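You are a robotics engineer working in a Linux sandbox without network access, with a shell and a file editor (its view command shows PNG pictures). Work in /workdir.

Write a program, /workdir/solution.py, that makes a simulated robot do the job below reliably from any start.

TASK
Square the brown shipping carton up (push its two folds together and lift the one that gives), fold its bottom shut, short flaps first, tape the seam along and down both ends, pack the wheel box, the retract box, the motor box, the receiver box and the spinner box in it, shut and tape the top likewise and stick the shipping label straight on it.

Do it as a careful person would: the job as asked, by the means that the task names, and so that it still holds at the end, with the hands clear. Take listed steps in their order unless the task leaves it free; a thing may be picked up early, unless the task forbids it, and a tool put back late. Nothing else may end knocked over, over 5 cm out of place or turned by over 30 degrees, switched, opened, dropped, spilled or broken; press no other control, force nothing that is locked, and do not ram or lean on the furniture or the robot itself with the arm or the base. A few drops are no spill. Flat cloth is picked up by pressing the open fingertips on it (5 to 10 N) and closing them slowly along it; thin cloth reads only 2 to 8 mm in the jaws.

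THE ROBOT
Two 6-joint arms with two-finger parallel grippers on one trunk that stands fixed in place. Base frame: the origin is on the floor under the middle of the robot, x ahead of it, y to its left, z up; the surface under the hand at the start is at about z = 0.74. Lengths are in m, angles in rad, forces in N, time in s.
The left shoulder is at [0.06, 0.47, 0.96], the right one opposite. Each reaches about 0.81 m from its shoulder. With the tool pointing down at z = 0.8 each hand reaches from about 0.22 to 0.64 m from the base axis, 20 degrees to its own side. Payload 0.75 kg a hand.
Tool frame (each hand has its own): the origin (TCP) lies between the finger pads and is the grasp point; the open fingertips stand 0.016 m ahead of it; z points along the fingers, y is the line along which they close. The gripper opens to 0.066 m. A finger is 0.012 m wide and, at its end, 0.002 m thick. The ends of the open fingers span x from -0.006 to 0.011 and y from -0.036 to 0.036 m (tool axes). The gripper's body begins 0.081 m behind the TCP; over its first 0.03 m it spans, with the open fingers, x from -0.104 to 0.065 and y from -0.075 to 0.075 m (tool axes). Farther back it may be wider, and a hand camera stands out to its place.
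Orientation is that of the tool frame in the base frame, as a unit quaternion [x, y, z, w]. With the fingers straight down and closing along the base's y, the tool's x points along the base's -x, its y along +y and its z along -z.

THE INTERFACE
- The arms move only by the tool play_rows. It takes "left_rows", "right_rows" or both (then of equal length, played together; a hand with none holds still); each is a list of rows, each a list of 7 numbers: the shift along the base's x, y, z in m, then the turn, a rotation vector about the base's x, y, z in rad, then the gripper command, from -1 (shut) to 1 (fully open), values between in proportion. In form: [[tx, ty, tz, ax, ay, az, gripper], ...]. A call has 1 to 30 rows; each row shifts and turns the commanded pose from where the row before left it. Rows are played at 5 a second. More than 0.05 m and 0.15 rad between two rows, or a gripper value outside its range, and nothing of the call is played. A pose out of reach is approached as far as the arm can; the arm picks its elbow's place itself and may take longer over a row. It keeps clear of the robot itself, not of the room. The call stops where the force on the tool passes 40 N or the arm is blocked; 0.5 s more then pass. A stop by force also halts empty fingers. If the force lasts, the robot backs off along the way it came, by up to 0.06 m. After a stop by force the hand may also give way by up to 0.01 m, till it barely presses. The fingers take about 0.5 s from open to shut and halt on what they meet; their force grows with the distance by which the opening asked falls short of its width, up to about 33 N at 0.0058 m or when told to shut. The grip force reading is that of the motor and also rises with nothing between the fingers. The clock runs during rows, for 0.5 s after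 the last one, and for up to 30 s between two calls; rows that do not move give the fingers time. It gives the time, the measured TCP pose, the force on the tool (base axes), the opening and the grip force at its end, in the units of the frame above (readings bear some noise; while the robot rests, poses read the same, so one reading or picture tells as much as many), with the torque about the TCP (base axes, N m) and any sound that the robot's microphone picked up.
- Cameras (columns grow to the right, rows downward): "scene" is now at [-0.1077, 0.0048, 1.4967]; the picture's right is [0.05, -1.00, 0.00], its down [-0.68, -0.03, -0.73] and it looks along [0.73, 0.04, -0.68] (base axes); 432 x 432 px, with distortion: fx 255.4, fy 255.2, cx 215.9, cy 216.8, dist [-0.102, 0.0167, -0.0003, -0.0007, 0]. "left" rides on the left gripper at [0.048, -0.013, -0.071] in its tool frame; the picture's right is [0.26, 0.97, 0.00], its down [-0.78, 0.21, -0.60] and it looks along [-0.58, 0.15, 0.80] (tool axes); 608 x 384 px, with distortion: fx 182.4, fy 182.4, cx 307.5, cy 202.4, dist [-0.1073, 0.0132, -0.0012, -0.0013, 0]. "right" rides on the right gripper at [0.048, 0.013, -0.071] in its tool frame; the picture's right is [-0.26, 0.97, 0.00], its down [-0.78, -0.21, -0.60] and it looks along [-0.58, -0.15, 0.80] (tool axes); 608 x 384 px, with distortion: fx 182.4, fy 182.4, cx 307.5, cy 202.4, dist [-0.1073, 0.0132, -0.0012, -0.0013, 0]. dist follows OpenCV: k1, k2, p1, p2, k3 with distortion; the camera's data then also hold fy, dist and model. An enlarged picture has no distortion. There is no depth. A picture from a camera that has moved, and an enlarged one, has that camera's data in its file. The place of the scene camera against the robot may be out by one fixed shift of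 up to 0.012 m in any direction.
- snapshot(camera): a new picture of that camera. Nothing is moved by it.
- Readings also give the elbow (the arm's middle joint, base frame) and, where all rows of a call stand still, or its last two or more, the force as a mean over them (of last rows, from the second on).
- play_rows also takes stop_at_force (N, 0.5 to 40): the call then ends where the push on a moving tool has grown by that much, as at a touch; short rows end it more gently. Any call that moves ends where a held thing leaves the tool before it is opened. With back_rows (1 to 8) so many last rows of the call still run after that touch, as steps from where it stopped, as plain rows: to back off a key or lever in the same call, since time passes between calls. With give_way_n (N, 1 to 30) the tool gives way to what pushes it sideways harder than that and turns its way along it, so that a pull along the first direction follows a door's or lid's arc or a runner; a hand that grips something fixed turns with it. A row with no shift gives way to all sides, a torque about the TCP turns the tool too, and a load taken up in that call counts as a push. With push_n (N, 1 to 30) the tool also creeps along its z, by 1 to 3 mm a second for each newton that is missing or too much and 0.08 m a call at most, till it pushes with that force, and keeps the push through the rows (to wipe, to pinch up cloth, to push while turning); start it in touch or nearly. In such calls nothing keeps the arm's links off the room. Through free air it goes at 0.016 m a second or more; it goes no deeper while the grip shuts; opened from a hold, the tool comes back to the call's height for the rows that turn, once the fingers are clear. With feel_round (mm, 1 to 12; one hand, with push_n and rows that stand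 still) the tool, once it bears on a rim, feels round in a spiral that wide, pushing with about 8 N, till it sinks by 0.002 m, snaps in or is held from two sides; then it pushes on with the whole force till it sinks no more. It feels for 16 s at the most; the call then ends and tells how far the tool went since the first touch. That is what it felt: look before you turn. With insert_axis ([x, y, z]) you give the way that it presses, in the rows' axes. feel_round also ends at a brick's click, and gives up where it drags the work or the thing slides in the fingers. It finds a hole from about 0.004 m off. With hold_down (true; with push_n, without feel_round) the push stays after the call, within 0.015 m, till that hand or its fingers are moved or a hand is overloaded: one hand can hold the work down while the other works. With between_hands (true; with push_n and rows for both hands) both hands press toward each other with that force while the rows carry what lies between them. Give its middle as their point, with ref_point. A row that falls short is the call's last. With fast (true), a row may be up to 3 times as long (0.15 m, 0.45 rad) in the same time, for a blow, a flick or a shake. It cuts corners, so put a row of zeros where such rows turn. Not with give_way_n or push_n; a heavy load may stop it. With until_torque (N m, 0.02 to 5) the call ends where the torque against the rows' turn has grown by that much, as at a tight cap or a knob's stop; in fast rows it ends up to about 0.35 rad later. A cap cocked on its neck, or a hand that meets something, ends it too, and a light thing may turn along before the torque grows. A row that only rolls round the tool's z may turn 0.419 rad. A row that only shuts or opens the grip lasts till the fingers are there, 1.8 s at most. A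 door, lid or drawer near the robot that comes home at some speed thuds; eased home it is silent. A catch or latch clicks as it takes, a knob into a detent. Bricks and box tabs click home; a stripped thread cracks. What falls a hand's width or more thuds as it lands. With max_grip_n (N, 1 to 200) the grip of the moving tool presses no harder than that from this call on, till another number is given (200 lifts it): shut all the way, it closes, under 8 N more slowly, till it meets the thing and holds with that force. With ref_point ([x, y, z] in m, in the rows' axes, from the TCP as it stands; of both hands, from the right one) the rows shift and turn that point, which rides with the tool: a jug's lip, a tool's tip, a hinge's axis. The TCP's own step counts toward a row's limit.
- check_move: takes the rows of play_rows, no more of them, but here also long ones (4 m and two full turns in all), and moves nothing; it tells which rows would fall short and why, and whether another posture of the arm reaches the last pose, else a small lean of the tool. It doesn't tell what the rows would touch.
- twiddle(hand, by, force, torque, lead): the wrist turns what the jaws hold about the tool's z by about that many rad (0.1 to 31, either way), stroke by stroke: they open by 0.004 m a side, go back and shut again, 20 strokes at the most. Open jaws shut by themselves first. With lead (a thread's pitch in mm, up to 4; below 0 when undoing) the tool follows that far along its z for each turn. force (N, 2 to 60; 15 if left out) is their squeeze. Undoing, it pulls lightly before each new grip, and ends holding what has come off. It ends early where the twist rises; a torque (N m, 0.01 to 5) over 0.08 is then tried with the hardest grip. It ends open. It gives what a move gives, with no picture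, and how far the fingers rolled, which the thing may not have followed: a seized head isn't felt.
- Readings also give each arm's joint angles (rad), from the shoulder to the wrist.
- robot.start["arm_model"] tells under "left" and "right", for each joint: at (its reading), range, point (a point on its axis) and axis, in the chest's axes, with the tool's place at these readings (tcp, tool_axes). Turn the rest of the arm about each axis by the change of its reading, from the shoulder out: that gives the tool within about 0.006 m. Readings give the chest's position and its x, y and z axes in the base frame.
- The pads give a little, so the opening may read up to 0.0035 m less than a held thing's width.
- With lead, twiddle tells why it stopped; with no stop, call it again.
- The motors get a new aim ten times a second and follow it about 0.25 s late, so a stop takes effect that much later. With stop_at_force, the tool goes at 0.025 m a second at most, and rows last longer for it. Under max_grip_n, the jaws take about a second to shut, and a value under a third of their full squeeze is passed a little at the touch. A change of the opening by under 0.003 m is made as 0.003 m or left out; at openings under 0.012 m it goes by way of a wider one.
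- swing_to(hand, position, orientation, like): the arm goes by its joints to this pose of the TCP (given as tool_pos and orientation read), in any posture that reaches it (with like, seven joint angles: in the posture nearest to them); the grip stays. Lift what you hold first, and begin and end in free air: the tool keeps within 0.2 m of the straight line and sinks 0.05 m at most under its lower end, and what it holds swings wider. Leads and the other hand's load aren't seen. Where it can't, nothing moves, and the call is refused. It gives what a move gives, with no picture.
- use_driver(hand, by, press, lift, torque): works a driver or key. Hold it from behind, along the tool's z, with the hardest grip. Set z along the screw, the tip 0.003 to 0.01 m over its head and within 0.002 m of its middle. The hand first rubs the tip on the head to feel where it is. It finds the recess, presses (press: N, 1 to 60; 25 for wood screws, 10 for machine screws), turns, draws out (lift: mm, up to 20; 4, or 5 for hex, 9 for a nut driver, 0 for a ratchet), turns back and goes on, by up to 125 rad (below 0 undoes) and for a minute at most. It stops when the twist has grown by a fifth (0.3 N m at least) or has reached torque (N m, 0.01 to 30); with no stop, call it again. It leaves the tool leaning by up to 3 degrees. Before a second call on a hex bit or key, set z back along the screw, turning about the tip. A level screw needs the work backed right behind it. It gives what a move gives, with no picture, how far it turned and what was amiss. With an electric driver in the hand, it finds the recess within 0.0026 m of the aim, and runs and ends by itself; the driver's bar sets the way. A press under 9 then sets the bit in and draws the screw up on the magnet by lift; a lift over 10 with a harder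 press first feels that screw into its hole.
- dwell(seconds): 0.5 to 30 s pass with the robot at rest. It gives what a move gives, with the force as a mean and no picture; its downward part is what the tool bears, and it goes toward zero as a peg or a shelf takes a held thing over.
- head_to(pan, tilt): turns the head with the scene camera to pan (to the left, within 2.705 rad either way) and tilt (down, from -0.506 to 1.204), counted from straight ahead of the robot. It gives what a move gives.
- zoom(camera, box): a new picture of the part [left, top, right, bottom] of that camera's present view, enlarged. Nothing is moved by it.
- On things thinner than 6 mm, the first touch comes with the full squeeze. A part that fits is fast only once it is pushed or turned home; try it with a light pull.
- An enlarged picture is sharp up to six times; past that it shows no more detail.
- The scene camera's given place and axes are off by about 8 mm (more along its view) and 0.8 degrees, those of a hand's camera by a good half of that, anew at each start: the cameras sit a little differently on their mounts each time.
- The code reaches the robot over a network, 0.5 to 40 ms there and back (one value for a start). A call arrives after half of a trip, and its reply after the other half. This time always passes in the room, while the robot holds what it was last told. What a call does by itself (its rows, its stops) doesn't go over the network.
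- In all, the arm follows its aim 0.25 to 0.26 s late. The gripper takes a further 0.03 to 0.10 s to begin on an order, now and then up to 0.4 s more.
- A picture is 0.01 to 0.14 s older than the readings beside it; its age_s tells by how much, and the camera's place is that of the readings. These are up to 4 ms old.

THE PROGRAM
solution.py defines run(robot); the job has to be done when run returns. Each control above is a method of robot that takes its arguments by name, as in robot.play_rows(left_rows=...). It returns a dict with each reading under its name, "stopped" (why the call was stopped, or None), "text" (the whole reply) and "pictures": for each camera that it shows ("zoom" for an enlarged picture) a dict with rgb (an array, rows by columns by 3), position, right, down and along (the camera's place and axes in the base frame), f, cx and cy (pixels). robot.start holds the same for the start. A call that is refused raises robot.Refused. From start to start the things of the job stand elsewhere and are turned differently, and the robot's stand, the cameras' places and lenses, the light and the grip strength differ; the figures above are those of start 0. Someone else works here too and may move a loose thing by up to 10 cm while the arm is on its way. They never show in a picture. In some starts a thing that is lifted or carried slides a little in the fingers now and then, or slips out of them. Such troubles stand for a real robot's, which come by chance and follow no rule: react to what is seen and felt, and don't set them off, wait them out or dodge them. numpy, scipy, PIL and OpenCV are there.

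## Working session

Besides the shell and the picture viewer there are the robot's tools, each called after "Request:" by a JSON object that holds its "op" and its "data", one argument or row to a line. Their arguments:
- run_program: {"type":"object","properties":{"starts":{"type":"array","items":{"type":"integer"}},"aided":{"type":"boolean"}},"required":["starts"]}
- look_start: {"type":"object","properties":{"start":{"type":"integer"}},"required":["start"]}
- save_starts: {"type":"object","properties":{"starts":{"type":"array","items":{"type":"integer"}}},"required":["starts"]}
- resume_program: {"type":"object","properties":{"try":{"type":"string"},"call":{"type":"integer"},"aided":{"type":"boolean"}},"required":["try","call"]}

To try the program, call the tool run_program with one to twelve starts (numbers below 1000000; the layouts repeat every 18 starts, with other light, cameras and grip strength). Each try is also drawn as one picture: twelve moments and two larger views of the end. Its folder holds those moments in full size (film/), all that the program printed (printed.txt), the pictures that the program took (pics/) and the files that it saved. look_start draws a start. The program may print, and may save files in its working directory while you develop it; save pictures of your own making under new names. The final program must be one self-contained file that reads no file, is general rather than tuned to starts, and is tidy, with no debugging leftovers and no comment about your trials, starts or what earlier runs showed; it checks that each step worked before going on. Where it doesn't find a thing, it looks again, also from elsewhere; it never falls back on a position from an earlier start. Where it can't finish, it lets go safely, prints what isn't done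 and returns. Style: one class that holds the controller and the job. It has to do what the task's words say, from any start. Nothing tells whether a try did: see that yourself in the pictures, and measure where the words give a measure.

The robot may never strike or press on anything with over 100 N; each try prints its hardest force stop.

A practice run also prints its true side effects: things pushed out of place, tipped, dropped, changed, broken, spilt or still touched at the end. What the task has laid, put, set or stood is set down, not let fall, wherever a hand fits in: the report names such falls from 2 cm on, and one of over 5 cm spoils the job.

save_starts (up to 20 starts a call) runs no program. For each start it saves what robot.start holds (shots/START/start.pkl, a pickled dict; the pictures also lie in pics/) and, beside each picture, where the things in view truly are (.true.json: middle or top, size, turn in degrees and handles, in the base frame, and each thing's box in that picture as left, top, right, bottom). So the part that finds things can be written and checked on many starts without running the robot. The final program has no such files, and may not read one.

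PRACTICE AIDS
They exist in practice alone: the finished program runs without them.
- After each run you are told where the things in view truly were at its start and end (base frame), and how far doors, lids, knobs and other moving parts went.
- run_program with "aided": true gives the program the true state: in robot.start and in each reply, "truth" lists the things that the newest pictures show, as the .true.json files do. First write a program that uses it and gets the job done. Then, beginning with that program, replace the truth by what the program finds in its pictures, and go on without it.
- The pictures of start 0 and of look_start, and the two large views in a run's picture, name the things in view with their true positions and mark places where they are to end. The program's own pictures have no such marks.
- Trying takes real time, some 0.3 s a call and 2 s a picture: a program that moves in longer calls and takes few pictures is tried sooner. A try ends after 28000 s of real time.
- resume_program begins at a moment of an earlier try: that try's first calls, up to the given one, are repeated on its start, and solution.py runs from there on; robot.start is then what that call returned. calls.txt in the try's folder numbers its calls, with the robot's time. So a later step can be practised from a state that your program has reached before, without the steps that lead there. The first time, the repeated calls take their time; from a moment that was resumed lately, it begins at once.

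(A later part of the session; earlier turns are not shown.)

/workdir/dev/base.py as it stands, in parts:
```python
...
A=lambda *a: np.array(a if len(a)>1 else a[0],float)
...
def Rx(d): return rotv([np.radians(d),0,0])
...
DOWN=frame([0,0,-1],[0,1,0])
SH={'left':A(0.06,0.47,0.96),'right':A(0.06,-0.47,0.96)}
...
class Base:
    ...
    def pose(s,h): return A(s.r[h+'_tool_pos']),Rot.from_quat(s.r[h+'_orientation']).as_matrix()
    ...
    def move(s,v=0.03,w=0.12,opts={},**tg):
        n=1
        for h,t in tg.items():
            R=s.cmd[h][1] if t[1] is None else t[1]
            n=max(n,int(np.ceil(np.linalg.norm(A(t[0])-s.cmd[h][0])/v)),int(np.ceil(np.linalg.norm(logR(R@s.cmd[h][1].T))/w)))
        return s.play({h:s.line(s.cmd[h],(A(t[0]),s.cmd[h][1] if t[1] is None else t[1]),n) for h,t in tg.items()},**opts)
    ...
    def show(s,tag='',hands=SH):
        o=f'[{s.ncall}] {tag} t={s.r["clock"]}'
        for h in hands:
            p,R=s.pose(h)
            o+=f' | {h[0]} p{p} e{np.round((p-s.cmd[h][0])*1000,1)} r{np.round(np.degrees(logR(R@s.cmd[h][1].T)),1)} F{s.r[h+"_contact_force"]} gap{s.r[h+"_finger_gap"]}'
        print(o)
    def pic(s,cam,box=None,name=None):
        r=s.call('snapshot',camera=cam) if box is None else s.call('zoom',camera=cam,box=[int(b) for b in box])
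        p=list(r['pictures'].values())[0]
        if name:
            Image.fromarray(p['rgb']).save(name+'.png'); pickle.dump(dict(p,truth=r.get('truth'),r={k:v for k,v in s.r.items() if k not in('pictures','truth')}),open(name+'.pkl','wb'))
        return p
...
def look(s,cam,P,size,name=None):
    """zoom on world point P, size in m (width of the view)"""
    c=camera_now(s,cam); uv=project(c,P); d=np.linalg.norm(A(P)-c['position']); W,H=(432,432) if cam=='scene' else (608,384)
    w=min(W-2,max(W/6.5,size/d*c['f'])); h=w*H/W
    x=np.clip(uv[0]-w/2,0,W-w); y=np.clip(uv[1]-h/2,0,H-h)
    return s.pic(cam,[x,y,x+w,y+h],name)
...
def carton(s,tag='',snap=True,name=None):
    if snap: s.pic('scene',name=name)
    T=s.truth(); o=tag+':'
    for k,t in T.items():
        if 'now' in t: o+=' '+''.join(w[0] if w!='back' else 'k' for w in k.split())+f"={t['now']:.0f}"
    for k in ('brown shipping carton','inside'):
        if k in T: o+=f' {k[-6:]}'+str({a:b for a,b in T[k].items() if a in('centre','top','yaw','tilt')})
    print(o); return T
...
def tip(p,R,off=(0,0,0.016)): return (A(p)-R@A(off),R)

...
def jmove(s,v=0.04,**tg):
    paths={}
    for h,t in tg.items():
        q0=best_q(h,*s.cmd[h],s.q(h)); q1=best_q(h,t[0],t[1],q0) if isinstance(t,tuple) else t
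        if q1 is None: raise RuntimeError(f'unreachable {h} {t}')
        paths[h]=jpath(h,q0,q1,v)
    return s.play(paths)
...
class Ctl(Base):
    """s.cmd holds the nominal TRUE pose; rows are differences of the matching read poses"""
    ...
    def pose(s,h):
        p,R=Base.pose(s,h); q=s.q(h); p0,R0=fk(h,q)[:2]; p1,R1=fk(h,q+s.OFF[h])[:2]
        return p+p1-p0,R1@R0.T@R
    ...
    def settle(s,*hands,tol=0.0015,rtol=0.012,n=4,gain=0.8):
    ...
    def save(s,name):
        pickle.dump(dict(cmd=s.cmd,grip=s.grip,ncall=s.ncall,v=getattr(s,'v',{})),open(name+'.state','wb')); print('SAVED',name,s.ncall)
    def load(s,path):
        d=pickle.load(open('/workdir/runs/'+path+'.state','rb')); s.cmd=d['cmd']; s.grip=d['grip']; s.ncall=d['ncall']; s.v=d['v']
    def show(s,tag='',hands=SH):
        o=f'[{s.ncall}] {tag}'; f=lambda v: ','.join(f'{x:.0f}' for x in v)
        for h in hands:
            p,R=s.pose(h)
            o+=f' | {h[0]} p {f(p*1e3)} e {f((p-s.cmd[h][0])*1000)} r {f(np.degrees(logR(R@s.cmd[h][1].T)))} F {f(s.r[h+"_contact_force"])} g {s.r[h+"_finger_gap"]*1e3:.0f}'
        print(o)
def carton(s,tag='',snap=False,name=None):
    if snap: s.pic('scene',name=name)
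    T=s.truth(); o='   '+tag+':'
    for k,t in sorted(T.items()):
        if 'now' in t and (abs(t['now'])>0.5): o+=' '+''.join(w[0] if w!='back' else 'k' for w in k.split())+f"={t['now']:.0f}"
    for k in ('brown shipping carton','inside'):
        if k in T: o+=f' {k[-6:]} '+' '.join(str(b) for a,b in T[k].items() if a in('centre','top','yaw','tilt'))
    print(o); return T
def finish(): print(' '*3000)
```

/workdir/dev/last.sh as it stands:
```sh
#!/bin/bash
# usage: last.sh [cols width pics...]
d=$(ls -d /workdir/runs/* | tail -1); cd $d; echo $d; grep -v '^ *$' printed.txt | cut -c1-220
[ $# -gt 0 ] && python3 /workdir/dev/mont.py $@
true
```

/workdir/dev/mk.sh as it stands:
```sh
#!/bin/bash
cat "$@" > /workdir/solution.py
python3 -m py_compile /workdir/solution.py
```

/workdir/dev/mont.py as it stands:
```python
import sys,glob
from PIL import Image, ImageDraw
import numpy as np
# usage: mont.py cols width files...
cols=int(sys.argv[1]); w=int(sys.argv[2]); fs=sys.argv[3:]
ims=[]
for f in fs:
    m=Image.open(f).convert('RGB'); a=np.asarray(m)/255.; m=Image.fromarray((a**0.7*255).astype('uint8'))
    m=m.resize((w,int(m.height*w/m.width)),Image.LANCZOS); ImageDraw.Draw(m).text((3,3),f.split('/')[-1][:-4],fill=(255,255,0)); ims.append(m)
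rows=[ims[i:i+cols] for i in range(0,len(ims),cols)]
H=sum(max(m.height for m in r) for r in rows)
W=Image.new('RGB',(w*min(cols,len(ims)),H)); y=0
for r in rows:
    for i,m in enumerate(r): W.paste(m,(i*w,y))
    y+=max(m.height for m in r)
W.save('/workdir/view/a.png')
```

```bash
/workdir/dev/last.sh | sed 's/inside.*//'
```

```text
/workdir/runs/010_start5
   : kw=178 lw=2 
[9] low 0.745 0.752 | l p 438,209,772 e 0,0,-0 r -0,-0,-0 F -6,3,2 g 66 | r p 438,-168,778 e 0,1,-1 r -0,0,0 F 0,0,0 g 66
[10] d0.003 0 | l p 437,200,772 e 1,2,-1 r 0,0,-0 F -6,4,2 g 66 | r p 438,-160,781 e 2,-2,1 r 0,-0,-0 F -6,-5,2 g 66
   : kw=178 lw=2 
[11] d0.015 0 | l p 431,187,772 e -0,1,-2 r 0,0,-1 F -5,2,2 g 66 | r p 431,-147,782 e 1,-1,1 r 0,-0,0 F -4,-2,4 g 66
   : kw=178 lw=2 
[12] d0.03 0 | l p 425,172,774 e 1,2,-1 r 0,0,-0 F -4,5,3 g 66 | r p 425,-132,784 e 1,-2,2 r 0,0,-0 F -5,-4,2 g 66
   : kw=178 lw=2 
[13] d0.045 0 | l p 417,156,775 e -0,1,-1 r 0,0,-0 F -6,4,2 g 66 | r p 419,-117,785 e 2,-2,1 r 0,0,-0 F -6,-4,3 g 66
   : kw=178 lw=2 
[14] d0.045 0.03 | l p 417,156,775 e -0,1,-2 r 0,0,-0 F -4,4,2 g 66 | r p 417,-119,803 e -0,-3,-11 r -1,1,-0 F 3,1,-5 g 66
   : kw=178 lw=2 
[15] d0.055 0.06 | l p 413,146,776 e -0,1,-1 r 0,0,-0 F -5,3,3 g 66 | r p 413,-109,831 e 0,-4,-14 r -1,1,-0 F 1,1,-5 g 66
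   : kw=178 lw=2 
   : kw=178 lw=2 
[25] low 0.747 0.754 | l p 432,180,772 e -3,1,-3 r 0,1,-0 F -2,0,-2 g 66 | r p 433,-197,781 e -1,0,-1 r 0,0,-0 F -5,-3,2 g 66
[26] d0.003 0 | l p 431,170,776 e -2,2,1 r 0,0,-0 F -5,4,1 g 66 | r p 434,-187,782 e 0,-0,1 r 0,-0,-0 F -6,-3,2 g 66
   : kw=178 lw=2 
[27] d0.015 0 | l p 425,157,778 e -2,1,2 r 0,0,-0 F -5,2,1 g 66 | r p 428,-176,782 e 0,-1,-1 r 0,0,-0 F -6,-4,4 g 66
   : kw=178 lw=2 
[28] d0.03 0 | l p 418,143,780 e -3,1,3 r -0,0,-0 F -5,3,2 g 66 | r p 420,-161,782 e -1,-1,-2 r -0,0,-0 F -2,-2,3 g 66
   : kw=178 lw=2 
[29] d0.045 0 | l p 412,128,782 e -2,1,3 r -0,0,-0 F -4,3,2 g 66 | r p 413,-146,783 e -1,-1,-2 r -0,0,0 F -5,-4,4 g 66
   : kw=178 lw=2 
[30] d0.045 0.03 | l p 413,127,782 e -1,1,3 r -0,0,-0 F -4,4,2 g 66 | r p 410,-146,802 e -4,-2,-14 r -1,1,0 F 0,1,-5 g 66
   : kw=178 lw=2 
[31] d0.055 0.06 | l p 409,117,783 e -1,1,3 r 0,0,-0 F -5,4,3 g 66 | r p 408,-137,833 e -2,-3,-14 r -1,1,0 F 1,1,-5 g 66
   : kw=178 lw=2 
   : kw=178 lw=2 
[41] low 0.745 0.754 | l p 435,193,772 e 2,-1,-0 r 0,-0,0 F 2,-0,2 g 66 | r p 432,-183,780 e -2,-0,-1 r -0,0,0 F 0,-0,1 g 66
[42] d0.003 0 | l p 433,184,773 e 1,0,1 r -0,-0,0 F -6,4,3 g 66 | r p 430,-174,782 e -2,-2,1 r 0,0,-0 F -6,-3,2 g 66
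   : kw=178 lw=2 
[43] d0.015 0 | l p 427,172,774 e 1,0,1 r 0,-0,0 F -5,3,3 g 66 | r p 426,-161,783 e -1,-2,1 r 0,0,0 F -4,-3,4 g 66
   : kw=178 lw=2 
[44] d0.03 0 | l p 420,157,776 e -0,1,0 r 0,-0,0 F -6,4,3 g 66 | r p 418,-147,784 e -2,-2,-0 r 0,0,0 F -4,-3,3 g 66
   : kw=178 lw=2 
[45] d0.045 0 | l p 413,142,778 e -0,1,1 r 0,-0,0 F -5,4,2 g 66 | r p 411,-132,787 e -2,-2,1 r -0,0,0 F -6,-5,2 g 66
   : kw=178 lw=2 
[46] d0.045 0.03 | l p 414,141,778 e 1,-0,1 r 0,-0,0 F -4,3,3 g 66 | r p 409,-134,803 e -4,-4,-13 r -1,1,-0 F 0,0,-6 g 66
   : kw=178 lw=2 
[47] d0.055 0.06 | l p 410,132,778 e 1,1,1 r 0,-0,0 F -4,5,3 g 66 | r p 407,-124,833 e -2,-4,-14 r -1,1,-0 F 1,-0,-5 g 66
   : kw=178 lw=2 
   : kw=178 lw=2 
[57] low 0.747 0.752 | l p 431,184,774 e -0,-0,-0 r 0,-0,0 F 0,-0,2 g 66 | r p 431,-192,778 e -1,0,-1 r -0,-0,-0 F -2,-2,1 g 66
[58] d0.003 0 | l p 428,177,772 e -2,4,-3 r 0,1,0 F -6,5,2 g 66 | r p 428,-183,779 e -2,-1,-0 r -0,0,0 F -3,-2,2 g 66
   : kw=178 lw=2 
[59] d0.015 0 | l p 428,176,772 e 3,15,-4 r 1,1,1 F -5,8,4 g 66 | r p 429,-182,779 e 4,-13,-2 r -0,0,-1 F -5,-8,4 g 66
   : kw=178 lw=2 
[60] d0.03 0 | l p 423,161,775 e 5,15,-2 r 1,1,1 F -6,11,13 g 66 | r p 424,-171,779 e 6,-17,-4 r -1,0,-1 F -6,-10,5 g 66
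   : kw=178 lw=2 
[61] d0.045 0 | l p 409,137,776 e -2,6,-2 r 1,1,1 F -5,5,4 g 66 | r p 410,-146,780 e -1,-7,-4 r -0,1,-0 F -6,-6,3 g 66
   : kw=178 lw=2 
[62] d0.045 0.03 | l p 410,137,776 e -2,6,-2 r 1,1,1 F -4,5,5 g 66 | r p 408,-143,800 e -4,-4,-14 r -1,1,-0 F 1,-0,-5 g 66
   : kw=178 lw=2 
[63] d0.055 0.06 | l p 405,127,777 e -2,6,-3 r 1,1,0 F -5,4,3 g 66 | r p 404,-133,830 e -3,-4,-15 r -1,1,-0 F 1,0,-5 g 66
   : kw=178 lw=2 
   : kw=178 lw=2 
  <70 play_rows> stopped in row 1 (left hand): the force on the tool passed its limit at 42 N (the readings are from after the stop); the commanded pose is now the measured one
[73] low 0.743 0.75 | l p 443,252,782 e 1,-12,12 r -1,-1,-1 F -11,-6,38 g 62 | r p 441,-114,778 e -0,-0,0 r -0,0,0 F -4,-3,-0 g 66
  <74 play_rows> stopped in row 2 (left hand): the force on the tool passed its limit at 40 N (the readings are from after the stop); the commanded pose is now the measured one
STOP stopped in row 2 (left hand): the force on the tool passed its limit at 40 N (the readings are from after the stop); the commanded pose is now the measured one
[74] d0.003 0 | l p 443,249,783 e 0,0,0 r 0,0,0 F -0,-1,3 g 66 | r p 442,-104,781 e 0,0,0 r 0,0,0 F -3,-2,-0 g 66
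   : kw=178 lw=2 
[75] d0.015 0 | l p 438,242,776 e 3,1,4 r -0,-1,-1 F -1,0,5 g 66 | r p 436,-91,782 e 1,-1,4 r 0,-0,-0 F -5,-5,2 g 66
   : kw=178 lw=2 
[76] d0.03 0 | l p 432,231,775 e 4,6,2 r -0,-0,-0 F -0,3,4 g 66 | r p 428,-77,783 e -0,-2,3 r -0,-0,0 F -5,-4,2 g 66
   : kw=178 lw=2 
[77] d0.045 0 | l p 425,217,775 e 3,6,0 r 0,-0,0 F 1,3,4 g 66 | r p 422,-62,786 e 1,-2,4 r -0,-1,0 F -5,-6,3 g 66
   : kw=178 lw=2 
[78] d0.045 0.03 | l p 425,216,775 e 4,6,0 r 0,-0,-0 F 1,1,3 g 66 | r p 419,-64,800 e -2,-3,-12 r -1,1,0 F 1,1,-5 g 66
   : kw=178 lw=2 
[79] d0.055 0.06 | l p 421,208,775 e 4,8,-0 r 0,-0,0 F 1,1,2 g 66 | r p 416,-54,829 e -1,-3,-14 r -1,1,-0 F 1,1,-5 g 66
   : kw=178 lw=2 
[84] rel | l p 445,217,775 e 3,7,5 r -0,-1,0 F -6,4,8 g 66 | r p 442,-172,772 e 1,-1,-5 r 0,0,-0 F 6,4,-4 g 66
   : kw=178 lw=2 
SAVED popped 84
```

```bash
cd /workdir/dev; cat > e5.py <<'EOF'
def run(robot):
    s=Ctl(robot)
    x=0.435
    RL=lambda t:Rx(-t)@DOWN; RR=lambda t:Rx(t)@DOWN
    L=lambda y,z,t=14,g=0.033,dx=0:tip((x+dx,y,z),RL(t),(0.0025,g,0.016)); R=lambda y,z,t=14,g=0.033,dx=0:tip((x+dx,y,z),RR(t),(0.0025,-g,0.016))
    jmove(s,left=L(0.24,0.86),right=R(-0.2,0.86))
    zl,zr=0.743,0.748; yl=0.225; yr=-0.185
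    s.move(left=L(yl+0.014,0.76),right=R(yr-0.014,0.765))
    s.move(v=0.008,left=L(yl+0.014,zl),right=R(yr-0.014,zr)); s.move(left=L(yl+0.004,zl),right=R(yr-0.004,zr)); s.settle(*SH,tol=0.0007,n=5); s.show(f'low {zl} {zr}')
    s.pic('scene')
    for d,up in ((0.004,0),(0.015,0),(0.02,0.035),(0.03,0.035),(0.04,0.035),(0.05,0.035),(0.06,0.035),(0.07,0.035)):
        s.move(v=0.01,left=L(yl-d,zl+0.15*d,dx=-0.45*d),right=R(yr+d,zr+0.1*d+up,dx=-0.45*d)); s.show(f'd{d} {up}'); T=carton(s)
        if d==0.02:
            look(s,'left',s.pose('left')[0]+s.pose('left')[1]@A(0,0.033,0.016),0.06,'l1'); look(s,'right',s.pose('right')[0]+s.pose('right')[1]@A(0,-0.033,0.016),0.06,'r1'); s.pic('scene')
        if 180-T.get('back wall',{'now':180})['now']>5 or s.r['stopped']: break
    look(s,'scene',A(x,0.02,0.8),0.6,'a1')
    s.move(left=L(0.235,zl+0.005),right=R(-0.195,zr+0.04)); s.show('rel'); carton(s); s.save('popped')
    finish()
EOF
./mk.sh base.py e5.py
```

```text
(no output)
```

Request:
{"op": "run_program", "data": {
  "starts": [5],
  "aided": true
}}

```text
start 5: the program ran to its end; ended at 15 s after 22 calls; force stops 0; side effects: none; picture: runs/011_start5/film.png
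truly, at the start (base frame, m): wheel box middle [0.549, -0.226, 0.755], turned 5.0 degrees; brown shipping carton inside top [0.39, 0.105, 0.828], turned -90.0 degrees; retract box middle [0.455, -0.412, 0.756], turned -5.0 degrees; motor box middle [0.296, -0.28, 0.76], turned 18.0 degrees; receiver box middle [0.636, -0.187, 0.752], turned 76.0 degrees; spinner box middle [0.356, -0.363, 0.761], turned -173.0 degrees; shipping label middle [0.52, 0.465, 0.815], turned -90.0 degrees; brown shipping carton left wall middle [0.435, 0.14, 0.749], turned to 2.0 degrees (shut 90.0, open 0.0); brown shipping carton left bottom flap middle [0.345, 0.14, 0.749], turned to 0.0 degrees (shut 90.0, open 0.0); brown shipping carton front bottom flap middle [0.341, 0.105, 0.742], turned to 0.0 degrees (shut 90.0, open 0.0); brown shipping carton left top flap middle [0.525, 0.14, 0.749], turned to 0.0 degrees (shut 90.0, open 0.0); red tape gun middle [0.454, 0.33, 0.769], turned 0.0 degrees; brown shipping carton back bottom flap middle [0.341, -0.065, 0.752], turned to 0.0 degrees (shut 90.0, open 0.0); brown shipping carton back wall middle [0.435, -0.065, 0.752], turned to 178.0 degrees (shut 90.0, open 0.0); brown shipping carton back top flap middle [0.529, -0.065, 0.752], turned to 0.0 degrees (shut 90.0, open 0.0); label feeder middle [0.546, 0.465, 0.777], turned -90.0 degrees
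truly, at the end (base frame, m): brown shipping carton middle [0.432, 0.103, 0.742], turned -90.0 degrees; wheel box middle [0.549, -0.226, 0.755], turned 5.0 degrees; brown shipping carton inside top [0.388, 0.104, 0.829], turned -90.0 degrees; retract box middle [0.455, -0.412, 0.756], turned -5.0 degrees; motor box middle [0.296, -0.28, 0.76], turned 18.0 degrees; receiver box middle [0.636, -0.187, 0.752], turned 76.0 degrees; spinner box middle [0.356, -0.363, 0.761], turned -173.0 degrees; shipping label middle [0.52, 0.465, 0.815], turned -90.0 degrees; brown shipping carton left wall middle [0.433, 0.139, 0.749], turned to 2.0 degrees (shut 90.0, open 0.0); brown shipping carton left top flap middle [0.523, 0.138, 0.749], turned to 0.0 degrees (shut 90.0, open 0.0); brown shipping carton back wall middle [0.432, -0.066, 0.752], turned to 178.0 degrees (shut 90.0, open 0.0); brown shipping carton left bottom flap middle [0.343, 0.139, 0.749], turned to 0.0 degrees (shut 90.0, open 0.0); brown shipping carton right bottom flap middle [0.342, -0.101, 0.745], turned to -0.1 degrees (shut 90.0, open 0.0); red tape gun middle [0.454, 0.33, 0.769], turned 0.0 degrees; brown shipping carton front top flap middle [0.526, 0.103, 0.742], turned to -0.0 degrees (shut 90.0, open 0.0); brown shipping carton front bottom flap middle [0.339, 0.104, 0.742], turned to -0.0 degrees (shut 90.0, open 0.0)
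truly, parts that move: brown shipping carton left wall turns from 90 (shut) to 0 (open) degrees: 2 at the start, 2 to 6.8 on the way, 2 at the end; brown shipping carton left bottom flap turns from 90 (shut) to 0 (open) degrees: 0 at the start, 0 to 0 on the way, 0 at the end; brown shipping carton front bottom flap turns from 90 (shut) to 0 (open) degrees: 0 at the start, 0 to 0 on the way, -0 at the end; brown shipping carton left top flap turns from 90 (shut) to 0 (open) degrees: 0 at the start, 0 to 0 on the way, 0 at the end; brown shipping carton back bottom flap turns from 90 (shut) to 0 (open) degrees: 0 at the start, 0 to 0 on the way, 0 at the end; brown shipping carton back wall turns from 90 (shut) to 0 (open) degrees: 178 at the start, 173.2 to 178 on the way, 178 at the end; brown shipping carton back top flap turns from 90 (shut) to 0 (open) degrees: 0 at the start, 0 to 0 on the way, 0 at the end; brown shipping carton right bottom flap turns from 90 (shut) to 0 (open) degrees: -0 at the start, -0.1 to -0 on the way, -0.1 at the end
```

```bash
/workdir/dev/last.sh | sed 's/inside.*//'
```

```text
/workdir/runs/011_start5
[9] low 0.743 0.748 | l p 438,201,767 e 1,-0,0 r 0,-0,-0 F -2,2,2 g 66 | r p 438,-161,771 e 0,0,-1 r -0,0,-0 F -3,-2,0 g 66
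[11] d0.004 0 | l p 435,196,767 e -0,3,-1 r 1,-0,-0 F -6,5,2 g 66 | r p 435,-157,771 e -0,-4,-1 r -0,0,-0 F -5,-5,2 g 66
   : kw=178 lw=2 
[12] d0.015 0 | l p 437,195,766 e 6,13,-3 r 1,0,1 F -6,10,4 g 66 | r p 438,-156,771 e 8,-14,-2 r -1,0,-1 F -6,-11,3 g 66
   : kw=178 lw=2 
[13] d0.02 0.035 | l p 436,194,766 e 8,17,-4 r 1,0,1 F -4,9,1 g 66 | r p 435,-157,791 e 6,-20,-18 r -2,2,-1 F 1,-6,-6 g 66
   : kw=178 lw=2 
[17] d0.03 0.035 | l p 436,193,766 e 12,27,-5 r 1,0,2 F -7,16,3 g 66 | r p 438,-156,794 e 14,-29,-16 r -2,1,-2 F 0,-11,-3 g 66
   : kw=178 lw=2 
[18] d0.04 0.035 | l p 437,193,765 e 17,36,-7 r 2,1,2 F -8,20,5 g 66 | r p 439,-156,795 e 20,-39,-16 r -2,1,-3 F -2,-17,-2 g 66
   : kw=178 lw=2 
[19] d0.05 0.035 | l p 438,193,765 e 23,46,-9 r 2,1,3 F -4,21,2 g 66 | r p 444,-155,799 e 29,-48,-13 r -3,1,-3 F -5,-22,0 g 66
   : kw=173 lw=7 
[22] rel | l p 436,207,763 e -1,-0,-9 r 1,1,-1 F 6,-3,-4 g 66 | r p 435,-168,800 e -2,-1,-11 r -1,1,0 F 7,6,-4 g 66
   : kw=178 lw=2 carton [0.432, 0.103, 0.742] -90.0 0 
SAVED popped 22
```

```bash
cd /workdir; ls; ls dev runs; cat dev/base.py; cat dev/e5.py; cat dev/mk.sh dev/last.sh
```

```text
__pycache__
dev
pics
runs
shots
solution.py
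start0
view
dev:
base.py
calib.pkl
calib.py
calib2.py
e1.py
e2.py
e3.py
e4.py
e5.py
kin.py
last.sh
mk.sh
mont.py
rect.py
sysid.py
sysid2.py

runs:
002_start0
003_start0
004_start5
005_start5
006_start5
007_start23
007_start5
008_start5
009_start5
010_start5
011_start5
import numpy as np, cv2, time, pickle, os
from PIL import Image
from scipy.spatial.transform import Rotation as Rot, Slerp
np.set_printoptions(precision=4, suppress=True, linewidth=200)
A=lambda *a: np.array(a if len(a)>1 else a[0],float)
def unit(v): v=np.asarray(v,float); return v/np.linalg.norm(v)
def rotv(v): return Rot.from_rotvec(v).as_matrix()
def Rx(d): return rotv([np.radians(d),0,0])
def Ry(d): return rotv([0,np.radians(d),0])
def Rz(d): return rotv([0,0,np.radians(d)])
def logR(R): return Rot.from_matrix(R).as_rotvec()
def frame(z,y):
    z=unit(z); y=np.asarray(y,float); y=unit(y-z*(y@z)); return np.column_stack([np.cross(y,z),y,z])
DOWN=frame([0,0,-1],[0,1,0])
SH={'left':A(0.06,0.47,0.96),'right':A(0.06,-0.47,0.96)}
SG={'left':-1,'right':1}
LO=A(-3.054,-1.815,0.035,-3.054,-1.8326,-3.054); HI=A(3.054,1.2217,3.1067,3.054,2.199,3.054)
def fk(h,q):
    s=SG[h]; r=lambda ax,a: rotv(np.array(ax)*a)
    R=r([0,0,s],q[0])@r([0,1,0],q[1]); el=SH[h]+R@A(0.0596,0,0.3)
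    R=R@r([0,1,0],q[2]); w=el+R@A(0,0,0.3)
    R=R@r([0,0,s],q[3])@r([0,1,0],q[4])@r([0,0,s],q[5])
    return w+R@A(0,0,0.2),R,el,w
def ik(h,p,R):
    """both wrist branches, elbow up"""
    s=SG[h]; w=p-R[:,2]*0.2-SH[h]; a=np.hypot(0.0596,0.3); d=np.linalg.norm(w); off=np.arctan2(0.0596,0.3)
    if d>a+0.3-1e-4 or d<0.05: return []
    q0=np.arctan2(w[1],w[0]); el=np.arctan2(np.hypot(w[0],w[1]),w[2])
    q1=el-np.arccos((a*a+d*d-0.09)/(2*a*d))-off
    q2=np.pi-np.arccos((a*a+0.09-d*d)/(2*a*0.3))+off
    M=(rotv([0,0,q0])@rotv([0,q1+q2,0])).T@R
    b=np.arccos(np.clip(M[2,2],-1,1)); out=[]
    for g in (1,-1):
        out.append(A(s*q0,q1,q2,s*np.arctan2(g*M[1,2],g*M[0,2]),g*b,s*np.arctan2(g*M[2,1],-g*M[2,0])))
    return out
def margin(q): return float(np.min(np.minimum(q-LO,HI-q)))
class Base:
    def __init__(s,robot):
        s.robot=robot; s.r=robot.start; s.cmd={}; s.grip={}; s.n=0; s.ncall=0; s.log=[]
        for h in SH:
            s.cmd[h]=s.pose(h); s.grip[h]=1.0
    def pose(s,h): return A(s.r[h+'_tool_pos']),Rot.from_quat(s.r[h+'_orientation']).as_matrix()
    def q(s,h): return np.delete(A(s.r[h+'_joint angles']),2)
    def call(s,name,**k):
        r=getattr(s.robot,name)(**k); s.ncall+=1
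        if 'left_tool_pos' in r: s.r=r
        s.last=r
        ex=[l for l in r['text'].split('\n') if not l.startswith(('stops so far','clock','left_','right_','chest','head pan','left joints allow','right joints allow')) and 'times; it has' not in l and l.strip() not in ('','taken')]
        if ex: print(f'  <{s.ncall} {name}>',' / '.join(ex)[:400])
        return r
    def rows(s,h,path,g=None):
        p,R=s.cmd[h]; out=[]
        for e in path:
            gg=e[2] if len(e)>2 else (s.grip[h] if g is None else g)
            out.append([*map(float,e[0]-p),*map(float,logR(e[1]@R.T)),float(gg)]); p,R=e[0],e[1]
        return out
    def line(s,a,b,n):
        d=logR(b[1]@a[1].T)
        return [(a[0]+(b[0]-a[0])*t,rotv(d*t)@a[1]) for t in np.arange(1,n+1)/n]
    def play(s,paths,**k):
        n=max(len(p) for p in paths.values())
        paths={h:list(p)+[p[-1]]*(n-len(p)) for h,p in paths.items()}
        for i in range(0,n,30):
            r=s.call('play_rows',**{h+'_rows':s.rows(h,p[i:i+30]) for h,p in paths.items()},**k)
            for h,p in paths.items():
                e=p[i:i+30][-1]; s.cmd[h]=(e[0],e[1])
                if len(e)>2: s.grip[h]=e[2]
            s.log.append(({h:s.cmd[h] for h in SH},{k:v for k,v in r.items() if k not in('pictures','text')}))
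            if r['stopped'] or 'out of reach' in r['text']:
                print('STOP',r['stopped'])
                for h in paths: s.cmd[h]=s.pose(h)
                break
        return r
    def move(s,v=0.03,w=0.12,opts={},**tg):
        n=1
        for h,t in tg.items():
            R=s.cmd[h][1] if t[1] is None else t[1]
            n=max(n,int(np.ceil(np.linalg.norm(A(t[0])-s.cmd[h][0])/v)),int(np.ceil(np.linalg.norm(logR(R@s.cmd[h][1].T))/w)))
        return s.play({h:s.line(s.cmd[h],(A(t[0]),s.cmd[h][1] if t[1] is None else t[1]),n) for h,t in tg.items()},**opts)
    def setgrip(s,n=1,opts={},**g):
        return s.play({h:[(*s.cmd[h],x)]*n for h,x in g.items()},**opts)
    def show(s,tag='',hands=SH):
        o=f'[{s.ncall}] {tag} t={s.r["clock"]}'
        for h in hands:
            p,R=s.pose(h)
            o+=f' | {h[0]} p{p} e{np.round((p-s.cmd[h][0])*1000,1)} r{np.round(np.degrees(logR(R@s.cmd[h][1].T)),1)} F{s.r[h+"_contact_force"]} gap{s.r[h+"_finger_gap"]}'
        print(o)
    def pic(s,cam,box=None,name=None):
        r=s.call('snapshot',camera=cam) if box is None else s.call('zoom',camera=cam,box=[int(b) for b in box])
        p=list(r['pictures'].values())[0]
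        if name:
            Image.fromarray(p['rgb']).save(name+'.png'); pickle.dump(dict(p,truth=r.get('truth'),r={k:v for k,v in s.r.items() if k not in('pictures','truth')}),open(name+'.pkl','wb'))
        return p
    def truth(s): return {t['name'].replace('brown shipping carton ',''):t for t in s.last.get('truth',[])}
def project(c,P):
    P=np.asarray(P,float)-c['position']; x=P@c['right']/(P@c['along']); y=P@c['down']/(P@c['along'])
    if 'dist' in c:
        k1,k2,p1,p2,k3=c['dist']; r=x*x+y*y; f=1+k1*r+k2*r*r+k3*r**3
        x,y=x*f+2*p1*x*y+p2*(r+2*x*x),y*f+p1*(r+2*y*y)+2*p2*x*y
    return np.stack([c['cx']+c['f']*x,c['cy']+c.get('fy',c['f'])*y],-1)
def rays(c,uv):
    uv=np.asarray(uv,float); x0=(uv[...,0]-c['cx'])/c['f']; y0=(uv[...,1]-c['cy'])/c.get('fy',c['f']); x,y=x0,y0
    if 'dist' in c:
        k1,k2,p1,p2,k3=c['dist']
        for _ in range(25):
            r=x*x+y*y; f=1+k1*r+k2*r*r+k3*r**3
            x,y=(x0-2*p1*x*y-p2*(r+2*x*x))/f,(y0-p1*(r+2*y*y)-2*p2*x*y)/f
    return x[...,None]*c['right']+y[...,None]*c['down']+c['along']
def onplane(c,uv,z):
    d=rays(c,uv); return c['position']+d*((z-c['position'][2])/d[...,2])[...,None]
def look(s,cam,P,size,name=None):
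    """zoom on world point P, size in m (width of the view)"""
    c=camera_now(s,cam); uv=project(c,P); d=np.linalg.norm(A(P)-c['position']); W,H=(432,432) if cam=='scene' else (608,384)
    w=min(W-2,max(W/6.5,size/d*c['f'])); h=w*H/W
    x=np.clip(uv[0]-w/2,0,W-w); y=np.clip(uv[1]-h/2,0,H-h)
    return s.pic(cam,[x,y,x+w,y+h],name)
MOUNT={'left':dict(position=A(0.048,-0.013,-0.071),right=A(0.26,0.966,0),down=A(-0.776,0.209,-0.596),along=A(-0.576,0.155,0.803)),
       'right':dict(position=A(0.048,0.013,-0.071),right=A(-0.26,0.966,0),down=A(-0.776,-0.209,-0.596),along=A(-0.576,-0.155,0.803))}
def camera_now(s,cam):
    if cam=='scene':
        pan,tilt=s.r['head pan, tilt']; R=rotv([0,0,pan])@rotv([0,tilt,0])
        if not hasattr(s,'scene') or s.scene[0]!=(pan,tilt): s.scene=((pan,tilt),s.pic('scene'))
        return s.scene[1]
    p,R=s.pose(cam); m=MOUNT[cam]
    return dict(position=p+R@m['position'],right=R@m['right'],down=R@m['down'],along=R@m['along'],f=182.4,cx=307.5,cy=202.4,dist=[-0.1073,0.0132,-0.0012,-0.0013,0])
def carton(s,tag='',snap=True,name=None):
    if snap: s.pic('scene',name=name)
    T=s.truth(); o=tag+':'
    for k,t in T.items():
        if 'now' in t: o+=' '+''.join(w[0] if w!='back' else 'k' for w in k.split())+f"={t['now']:.0f}"
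    for k in ('brown shipping carton','inside'):
        if k in T: o+=f' {k[-6:]}'+str({a:b for a,b in T[k].items() if a in('centre','top','yaw','tilt')})
    print(o); return T
def framex(z,x):
    z=unit(z); x=np.asarray(x,float); x=unit(x-z*(x@z)); return np.column_stack([x,np.cross(z,x),z])
def tip(p,R,off=(0,0,0.016)): return (A(p)-R@A(off),R)

def best_q(h,p,R,near):
    c=[q for q in ik(h,A(p),R) if margin(q)>0.02]
    return min(c,key=lambda q:np.abs(q-near).sum()) if c else None
def jpath(h,q0,q1,v=0.04,w=0.13):
    ts=np.linspace(0,1,41); P=[fk(h,q0+(q1-q0)*t) for t in ts]
    d=max(max(np.linalg.norm(a[0]-b[0])/v,np.linalg.norm(logR(a[1]@b[1].T))/w) for a,b in zip(P,P[1:]))
    n=max(1,int(np.ceil(d*40)))
    return [fk(h,q0+(q1-q0)*t)[:2] for t in np.arange(1,n+1)/n]
def jmove(s,v=0.04,**tg):
    paths={}
    for h,t in tg.items():
        q0=best_q(h,*s.cmd[h],s.q(h)); q1=best_q(h,t[0],t[1],q0) if isinstance(t,tuple) else t
        if q1 is None: raise RuntimeError(f'unreachable {h} {t}')
        paths[h]=jpath(h,q0,q1,v)
    return s.play(paths)
def jac(h,q):
    p,R=fk(h,q)[:2]; J=np.zeros((6,6))
    for i in range(6):
        d=np.zeros(6); d[i]=1e-6; p2,R2=fk(h,q+d)[:2]; J[:3,i]=(p2-p)/1e-6; J[3:,i]=logR(R2@R.T)/1e-6
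    return J
class Ctl(Base):
    """s.cmd holds the nominal TRUE pose; rows are differences of the matching read poses"""
    OFF={'left':A(-7,14,-22,-3,35,25)/1e3,'right':A(-21,3,-13,50,32,-77)/1e3}
    def qtrue(s,h): return s.q(h)+s.OFF[h]
    def pose(s,h):
        p,R=Base.pose(s,h); q=s.q(h); p0,R0=fk(h,q)[:2]; p1,R1=fk(h,q+s.OFF[h])[:2]
        return p+p1-p0,R1@R0.T@R
    def rows(s,h,path,g=None):
        q=s.qtrue(h); out=[]; prev=None
        for e in [s.cmd[h]]+list(path):
            q2=best_q(h,e[0],e[1],q)
            if q2 is None: raise RuntimeError(f'unreachable {h} {e[0]} z{e[1][:,2]} {ik(h,e[0],e[1])}')
            q=q2; p,R=fk(h,q-s.OFF[h])[:2]
            if prev is not None: out.append([*map(float,p-prev[0]),*map(float,logR(R@prev[1].T)),float(e[2] if len(e)>2 else s.grip[h])])
            prev=p,R
        return out
    def settle(s,*hands,tol=0.0015,rtol=0.012,n=4,gain=0.8):
        for i in range(n):
            rows={}
            for h in hands:
                p,R=s.pose(h); d=s.cmd[h][0]-p; w=logR(s.cmd[h][1]@R.T)
                if np.linalg.norm(d)>tol or np.linalg.norm(w)>rtol:
                    d=d*gain; w=w*gain; d*=min(1,0.04/np.linalg.norm(d)); w*=min(1,0.12/np.linalg.norm(w))
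                    rows[h+'_rows']=[[*map(float,d),*map(float,w),s.grip[h]]]
            if not rows: return
            s.call('play_rows',**rows)
    def swing(s,h,p,R,like=None):
        q=best_q(h,A(p),R,s.qtrue(h) if like is None else like); pr,Rr=fk(h,q-s.OFF[h])[:2]
        s.call('swing_to',hand=h,position=list(map(float,pr)),orientation=list(map(float,Rot.from_matrix(Rr).as_quat())),like=list(map(float,np.insert(q-s.OFF[h],2,0)))); s.cmd[h]=(A(p),R)
    def save(s,name):
        pickle.dump(dict(cmd=s.cmd,grip=s.grip,ncall=s.ncall,v=getattr(s,'v',{})),open(name+'.state','wb')); print('SAVED',name,s.ncall)
    def load(s,path):
        d=pickle.load(open('/workdir/runs/'+path+'.state','rb')); s.cmd=d['cmd']; s.grip=d['grip']; s.ncall=d['ncall']; s.v=d['v']
    def show(s,tag='',hands=SH):
        o=f'[{s.ncall}] {tag}'; f=lambda v: ','.join(f'{x:.0f}' for x in v)
        for h in hands:
            p,R=s.pose(h)
            o+=f' | {h[0]} p {f(p*1e3)} e {f((p-s.cmd[h][0])*1000)} r {f(np.degrees(logR(R@s.cmd[h][1].T)))} F {f(s.r[h+"_contact_force"])} g {s.r[h+"_finger_gap"]*1e3:.0f}'
        print(o)
def carton(s,tag='',snap=False,name=None):
    if snap: s.pic('scene',name=name)
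    T=s.truth(); o='   '+tag+':'
    for k,t in sorted(T.items()):
        if 'now' in t and (abs(t['now'])>0.5): o+=' '+''.join(w[0] if w!='back' else 'k' for w in k.split())+f"={t['now']:.0f}"
    for k in ('brown shipping carton','inside'):
        if k in T: o+=f' {k[-6:]} '+' '.join(str(b) for a,b in T[k].items() if a in('centre','top','yaw','tilt'))
    print(o); return T
def finish(): print(' '*3000)
def run(robot):
    s=Ctl(robot)
    x=0.435
    RL=lambda t:Rx(-t)@DOWN; RR=lambda t:Rx(t)@DOWN
    L=lambda y,z,t=14,g=0.033,dx=0:tip((x+dx,y,z),RL(t),(0.0025,g,0.016)); R=lambda y,z,t=14,g=0.033,dx=0:tip((x+dx,y,z),RR(t),(0.0025,-g,0.016))
    jmove(s,left=L(0.24,0.86),right=R(-0.2,0.86))
    zl,zr=0.743,0.748; yl=0.225; yr=-0.185
    s.move(left=L(yl+0.014,0.76),right=R(yr-0.014,0.765))
    s.move(v=0.008,left=L(yl+0.014,zl),right=R(yr-0.014,zr)); s.move(left=L(yl+0.004,zl),right=R(yr-0.004,zr)); s.settle(*SH,tol=0.0007,n=5); s.show(f'low {zl} {zr}')
    s.pic('scene')
    for d,up in ((0.004,0),(0.015,0),(0.02,0.035),(0.03,0.035),(0.04,0.035),(0.05,0.035),(0.06,0.035),(0.07,0.035)):
        s.move(v=0.01,left=L(yl-d,zl+0.15*d,dx=-0.45*d),right=R(yr+d,zr+0.1*d+up,dx=-0.45*d)); s.show(f'd{d} {up}'); T=carton(s)
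        if d==0.02:
            look(s,'left',s.pose('left')[0]+s.pose('left')[1]@A(0,0.033,0.016),0.06,'l1'); look(s,'right',s.pose('right')[0]+s.pose('right')[1]@A(0,-0.033,0.016),0.06,'r1'); s.pic('scene')
        if 180-T.get('back wall',{'now':180})['now']>5 or s.r['stopped']: break
    look(s,'scene',A(x,0.02,0.8),0.6,'a1')
    s.move(left=L(0.235,zl+0.005),right=R(-0.195,zr+0.04)); s.show('rel'); carton(s); s.save('popped')
    finish()
#!/bin/bash
cat "$@" > /workdir/solution.py
python3 -m py_compile /workdir/solution.py
#!/bin/bash
# usage: last.sh [cols width pics...]
d=$(ls -d /workdir/runs/* | tail -1); cd $d; echo $d; grep -v '^ *$' printed.txt | cut -c1-220
[ $# -gt 0 ] && python3 /workdir/dev/mont.py $@
true
```

```bash
cd /workdir; dev/last.sh; ls runs/011_start5 runs/011_start5/pics; python3 -c "
import json
for t in json.load(open('shots/5/pics/000_scene.true.json')) if True else []: print(t)
" | cut -c1-400
```

```text
/workdir/runs/011_start5
[9] low 0.743 0.748 | l p 438,201,767 e 1,-0,0 r 0,-0,-0 F -2,2,2 g 66 | r p 438,-161,771 e 0,0,-1 r -0,0,-0 F -3,-2,0 g 66
[11] d0.004 0 | l p 435,196,767 e -0,3,-1 r 1,-0,-0 F -6,5,2 g 66 | r p 435,-157,771 e -0,-4,-1 r -0,0,-0 F -5,-5,2 g 66
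   : kw=178 lw=2 inside [0.39, 0.105, 0.828] -90.0
[12] d0.015 0 | l p 437,195,766 e 6,13,-3 r 1,0,1 F -6,10,4 g 66 | r p 438,-156,771 e 8,-14,-2 r -1,0,-1 F -6,-11,3 g 66
   : kw=178 lw=2 inside [0.392, 0.105, 0.828] -90.0
[13] d0.02 0.035 | l p 436,194,766 e 8,17,-4 r 1,0,1 F -4,9,1 g 66 | r p 435,-157,791 e 6,-20,-18 r -2,2,-1 F 1,-6,-6 g 66
   : kw=178 lw=2 inside [0.39, 0.108, 0.834] -90.0
[17] d0.03 0.035 | l p 436,193,766 e 12,27,-5 r 1,0,2 F -7,16,3 g 66 | r p 438,-156,794 e 14,-29,-16 r -2,1,-2 F 0,-11,-3 g 66
   : kw=178 lw=2 inside [0.391, 0.108, 0.835] -90.0
[18] d0.04 0.035 | l p 437,193,765 e 17,36,-7 r 2,1,2 F -8,20,5 g 66 | r p 439,-156,795 e 20,-39,-16 r -2,1,-3 F -2,-17,-2 g 66
   : kw=178 lw=2 inside [0.391, 0.108, 0.836] -90.0
[19] d0.05 0.035 | l p 438,193,765 e 23,46,-9 r 2,1,3 F -4,21,2 g 66 | r p 444,-155,799 e 29,-48,-13 r -3,1,-3 F -5,-22,0 g 66
   : kw=173 lw=7 inside [0.393, 0.105, 0.833] -89.0
[22] rel | l p 436,207,763 e -1,-0,-9 r 1,1,-1 F 6,-3,-4 g 66 | r p 435,-168,800 e -2,-1,-11 r -1,1,0 F 7,6,-4 g 66
   : kw=178 lw=2 carton [0.432, 0.103, 0.742] -90.0 0 inside [0.388, 0.104, 0.829] -90.0
SAVED popped 22
runs/011_start5:
a1.pkl
a1.png
calls.txt
film
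film.png
l1.pkl
l1.png
pics
popped.state
printed.txt
r1.pkl
r1.png
solution.py

runs/011_start5/pics:
000_left.json
000_left.png
000_right.json
000_right.png
000_scene.json
000_scene.png
011_scene.json
011_scene.png
015_zoom.json
015_zoom.png
016_zoom.json
016_zoom.png
017_scene.json
017_scene.png
021_scene.json
021_scene.png
022_zoom.json
022_zoom.png
time_s
things
```

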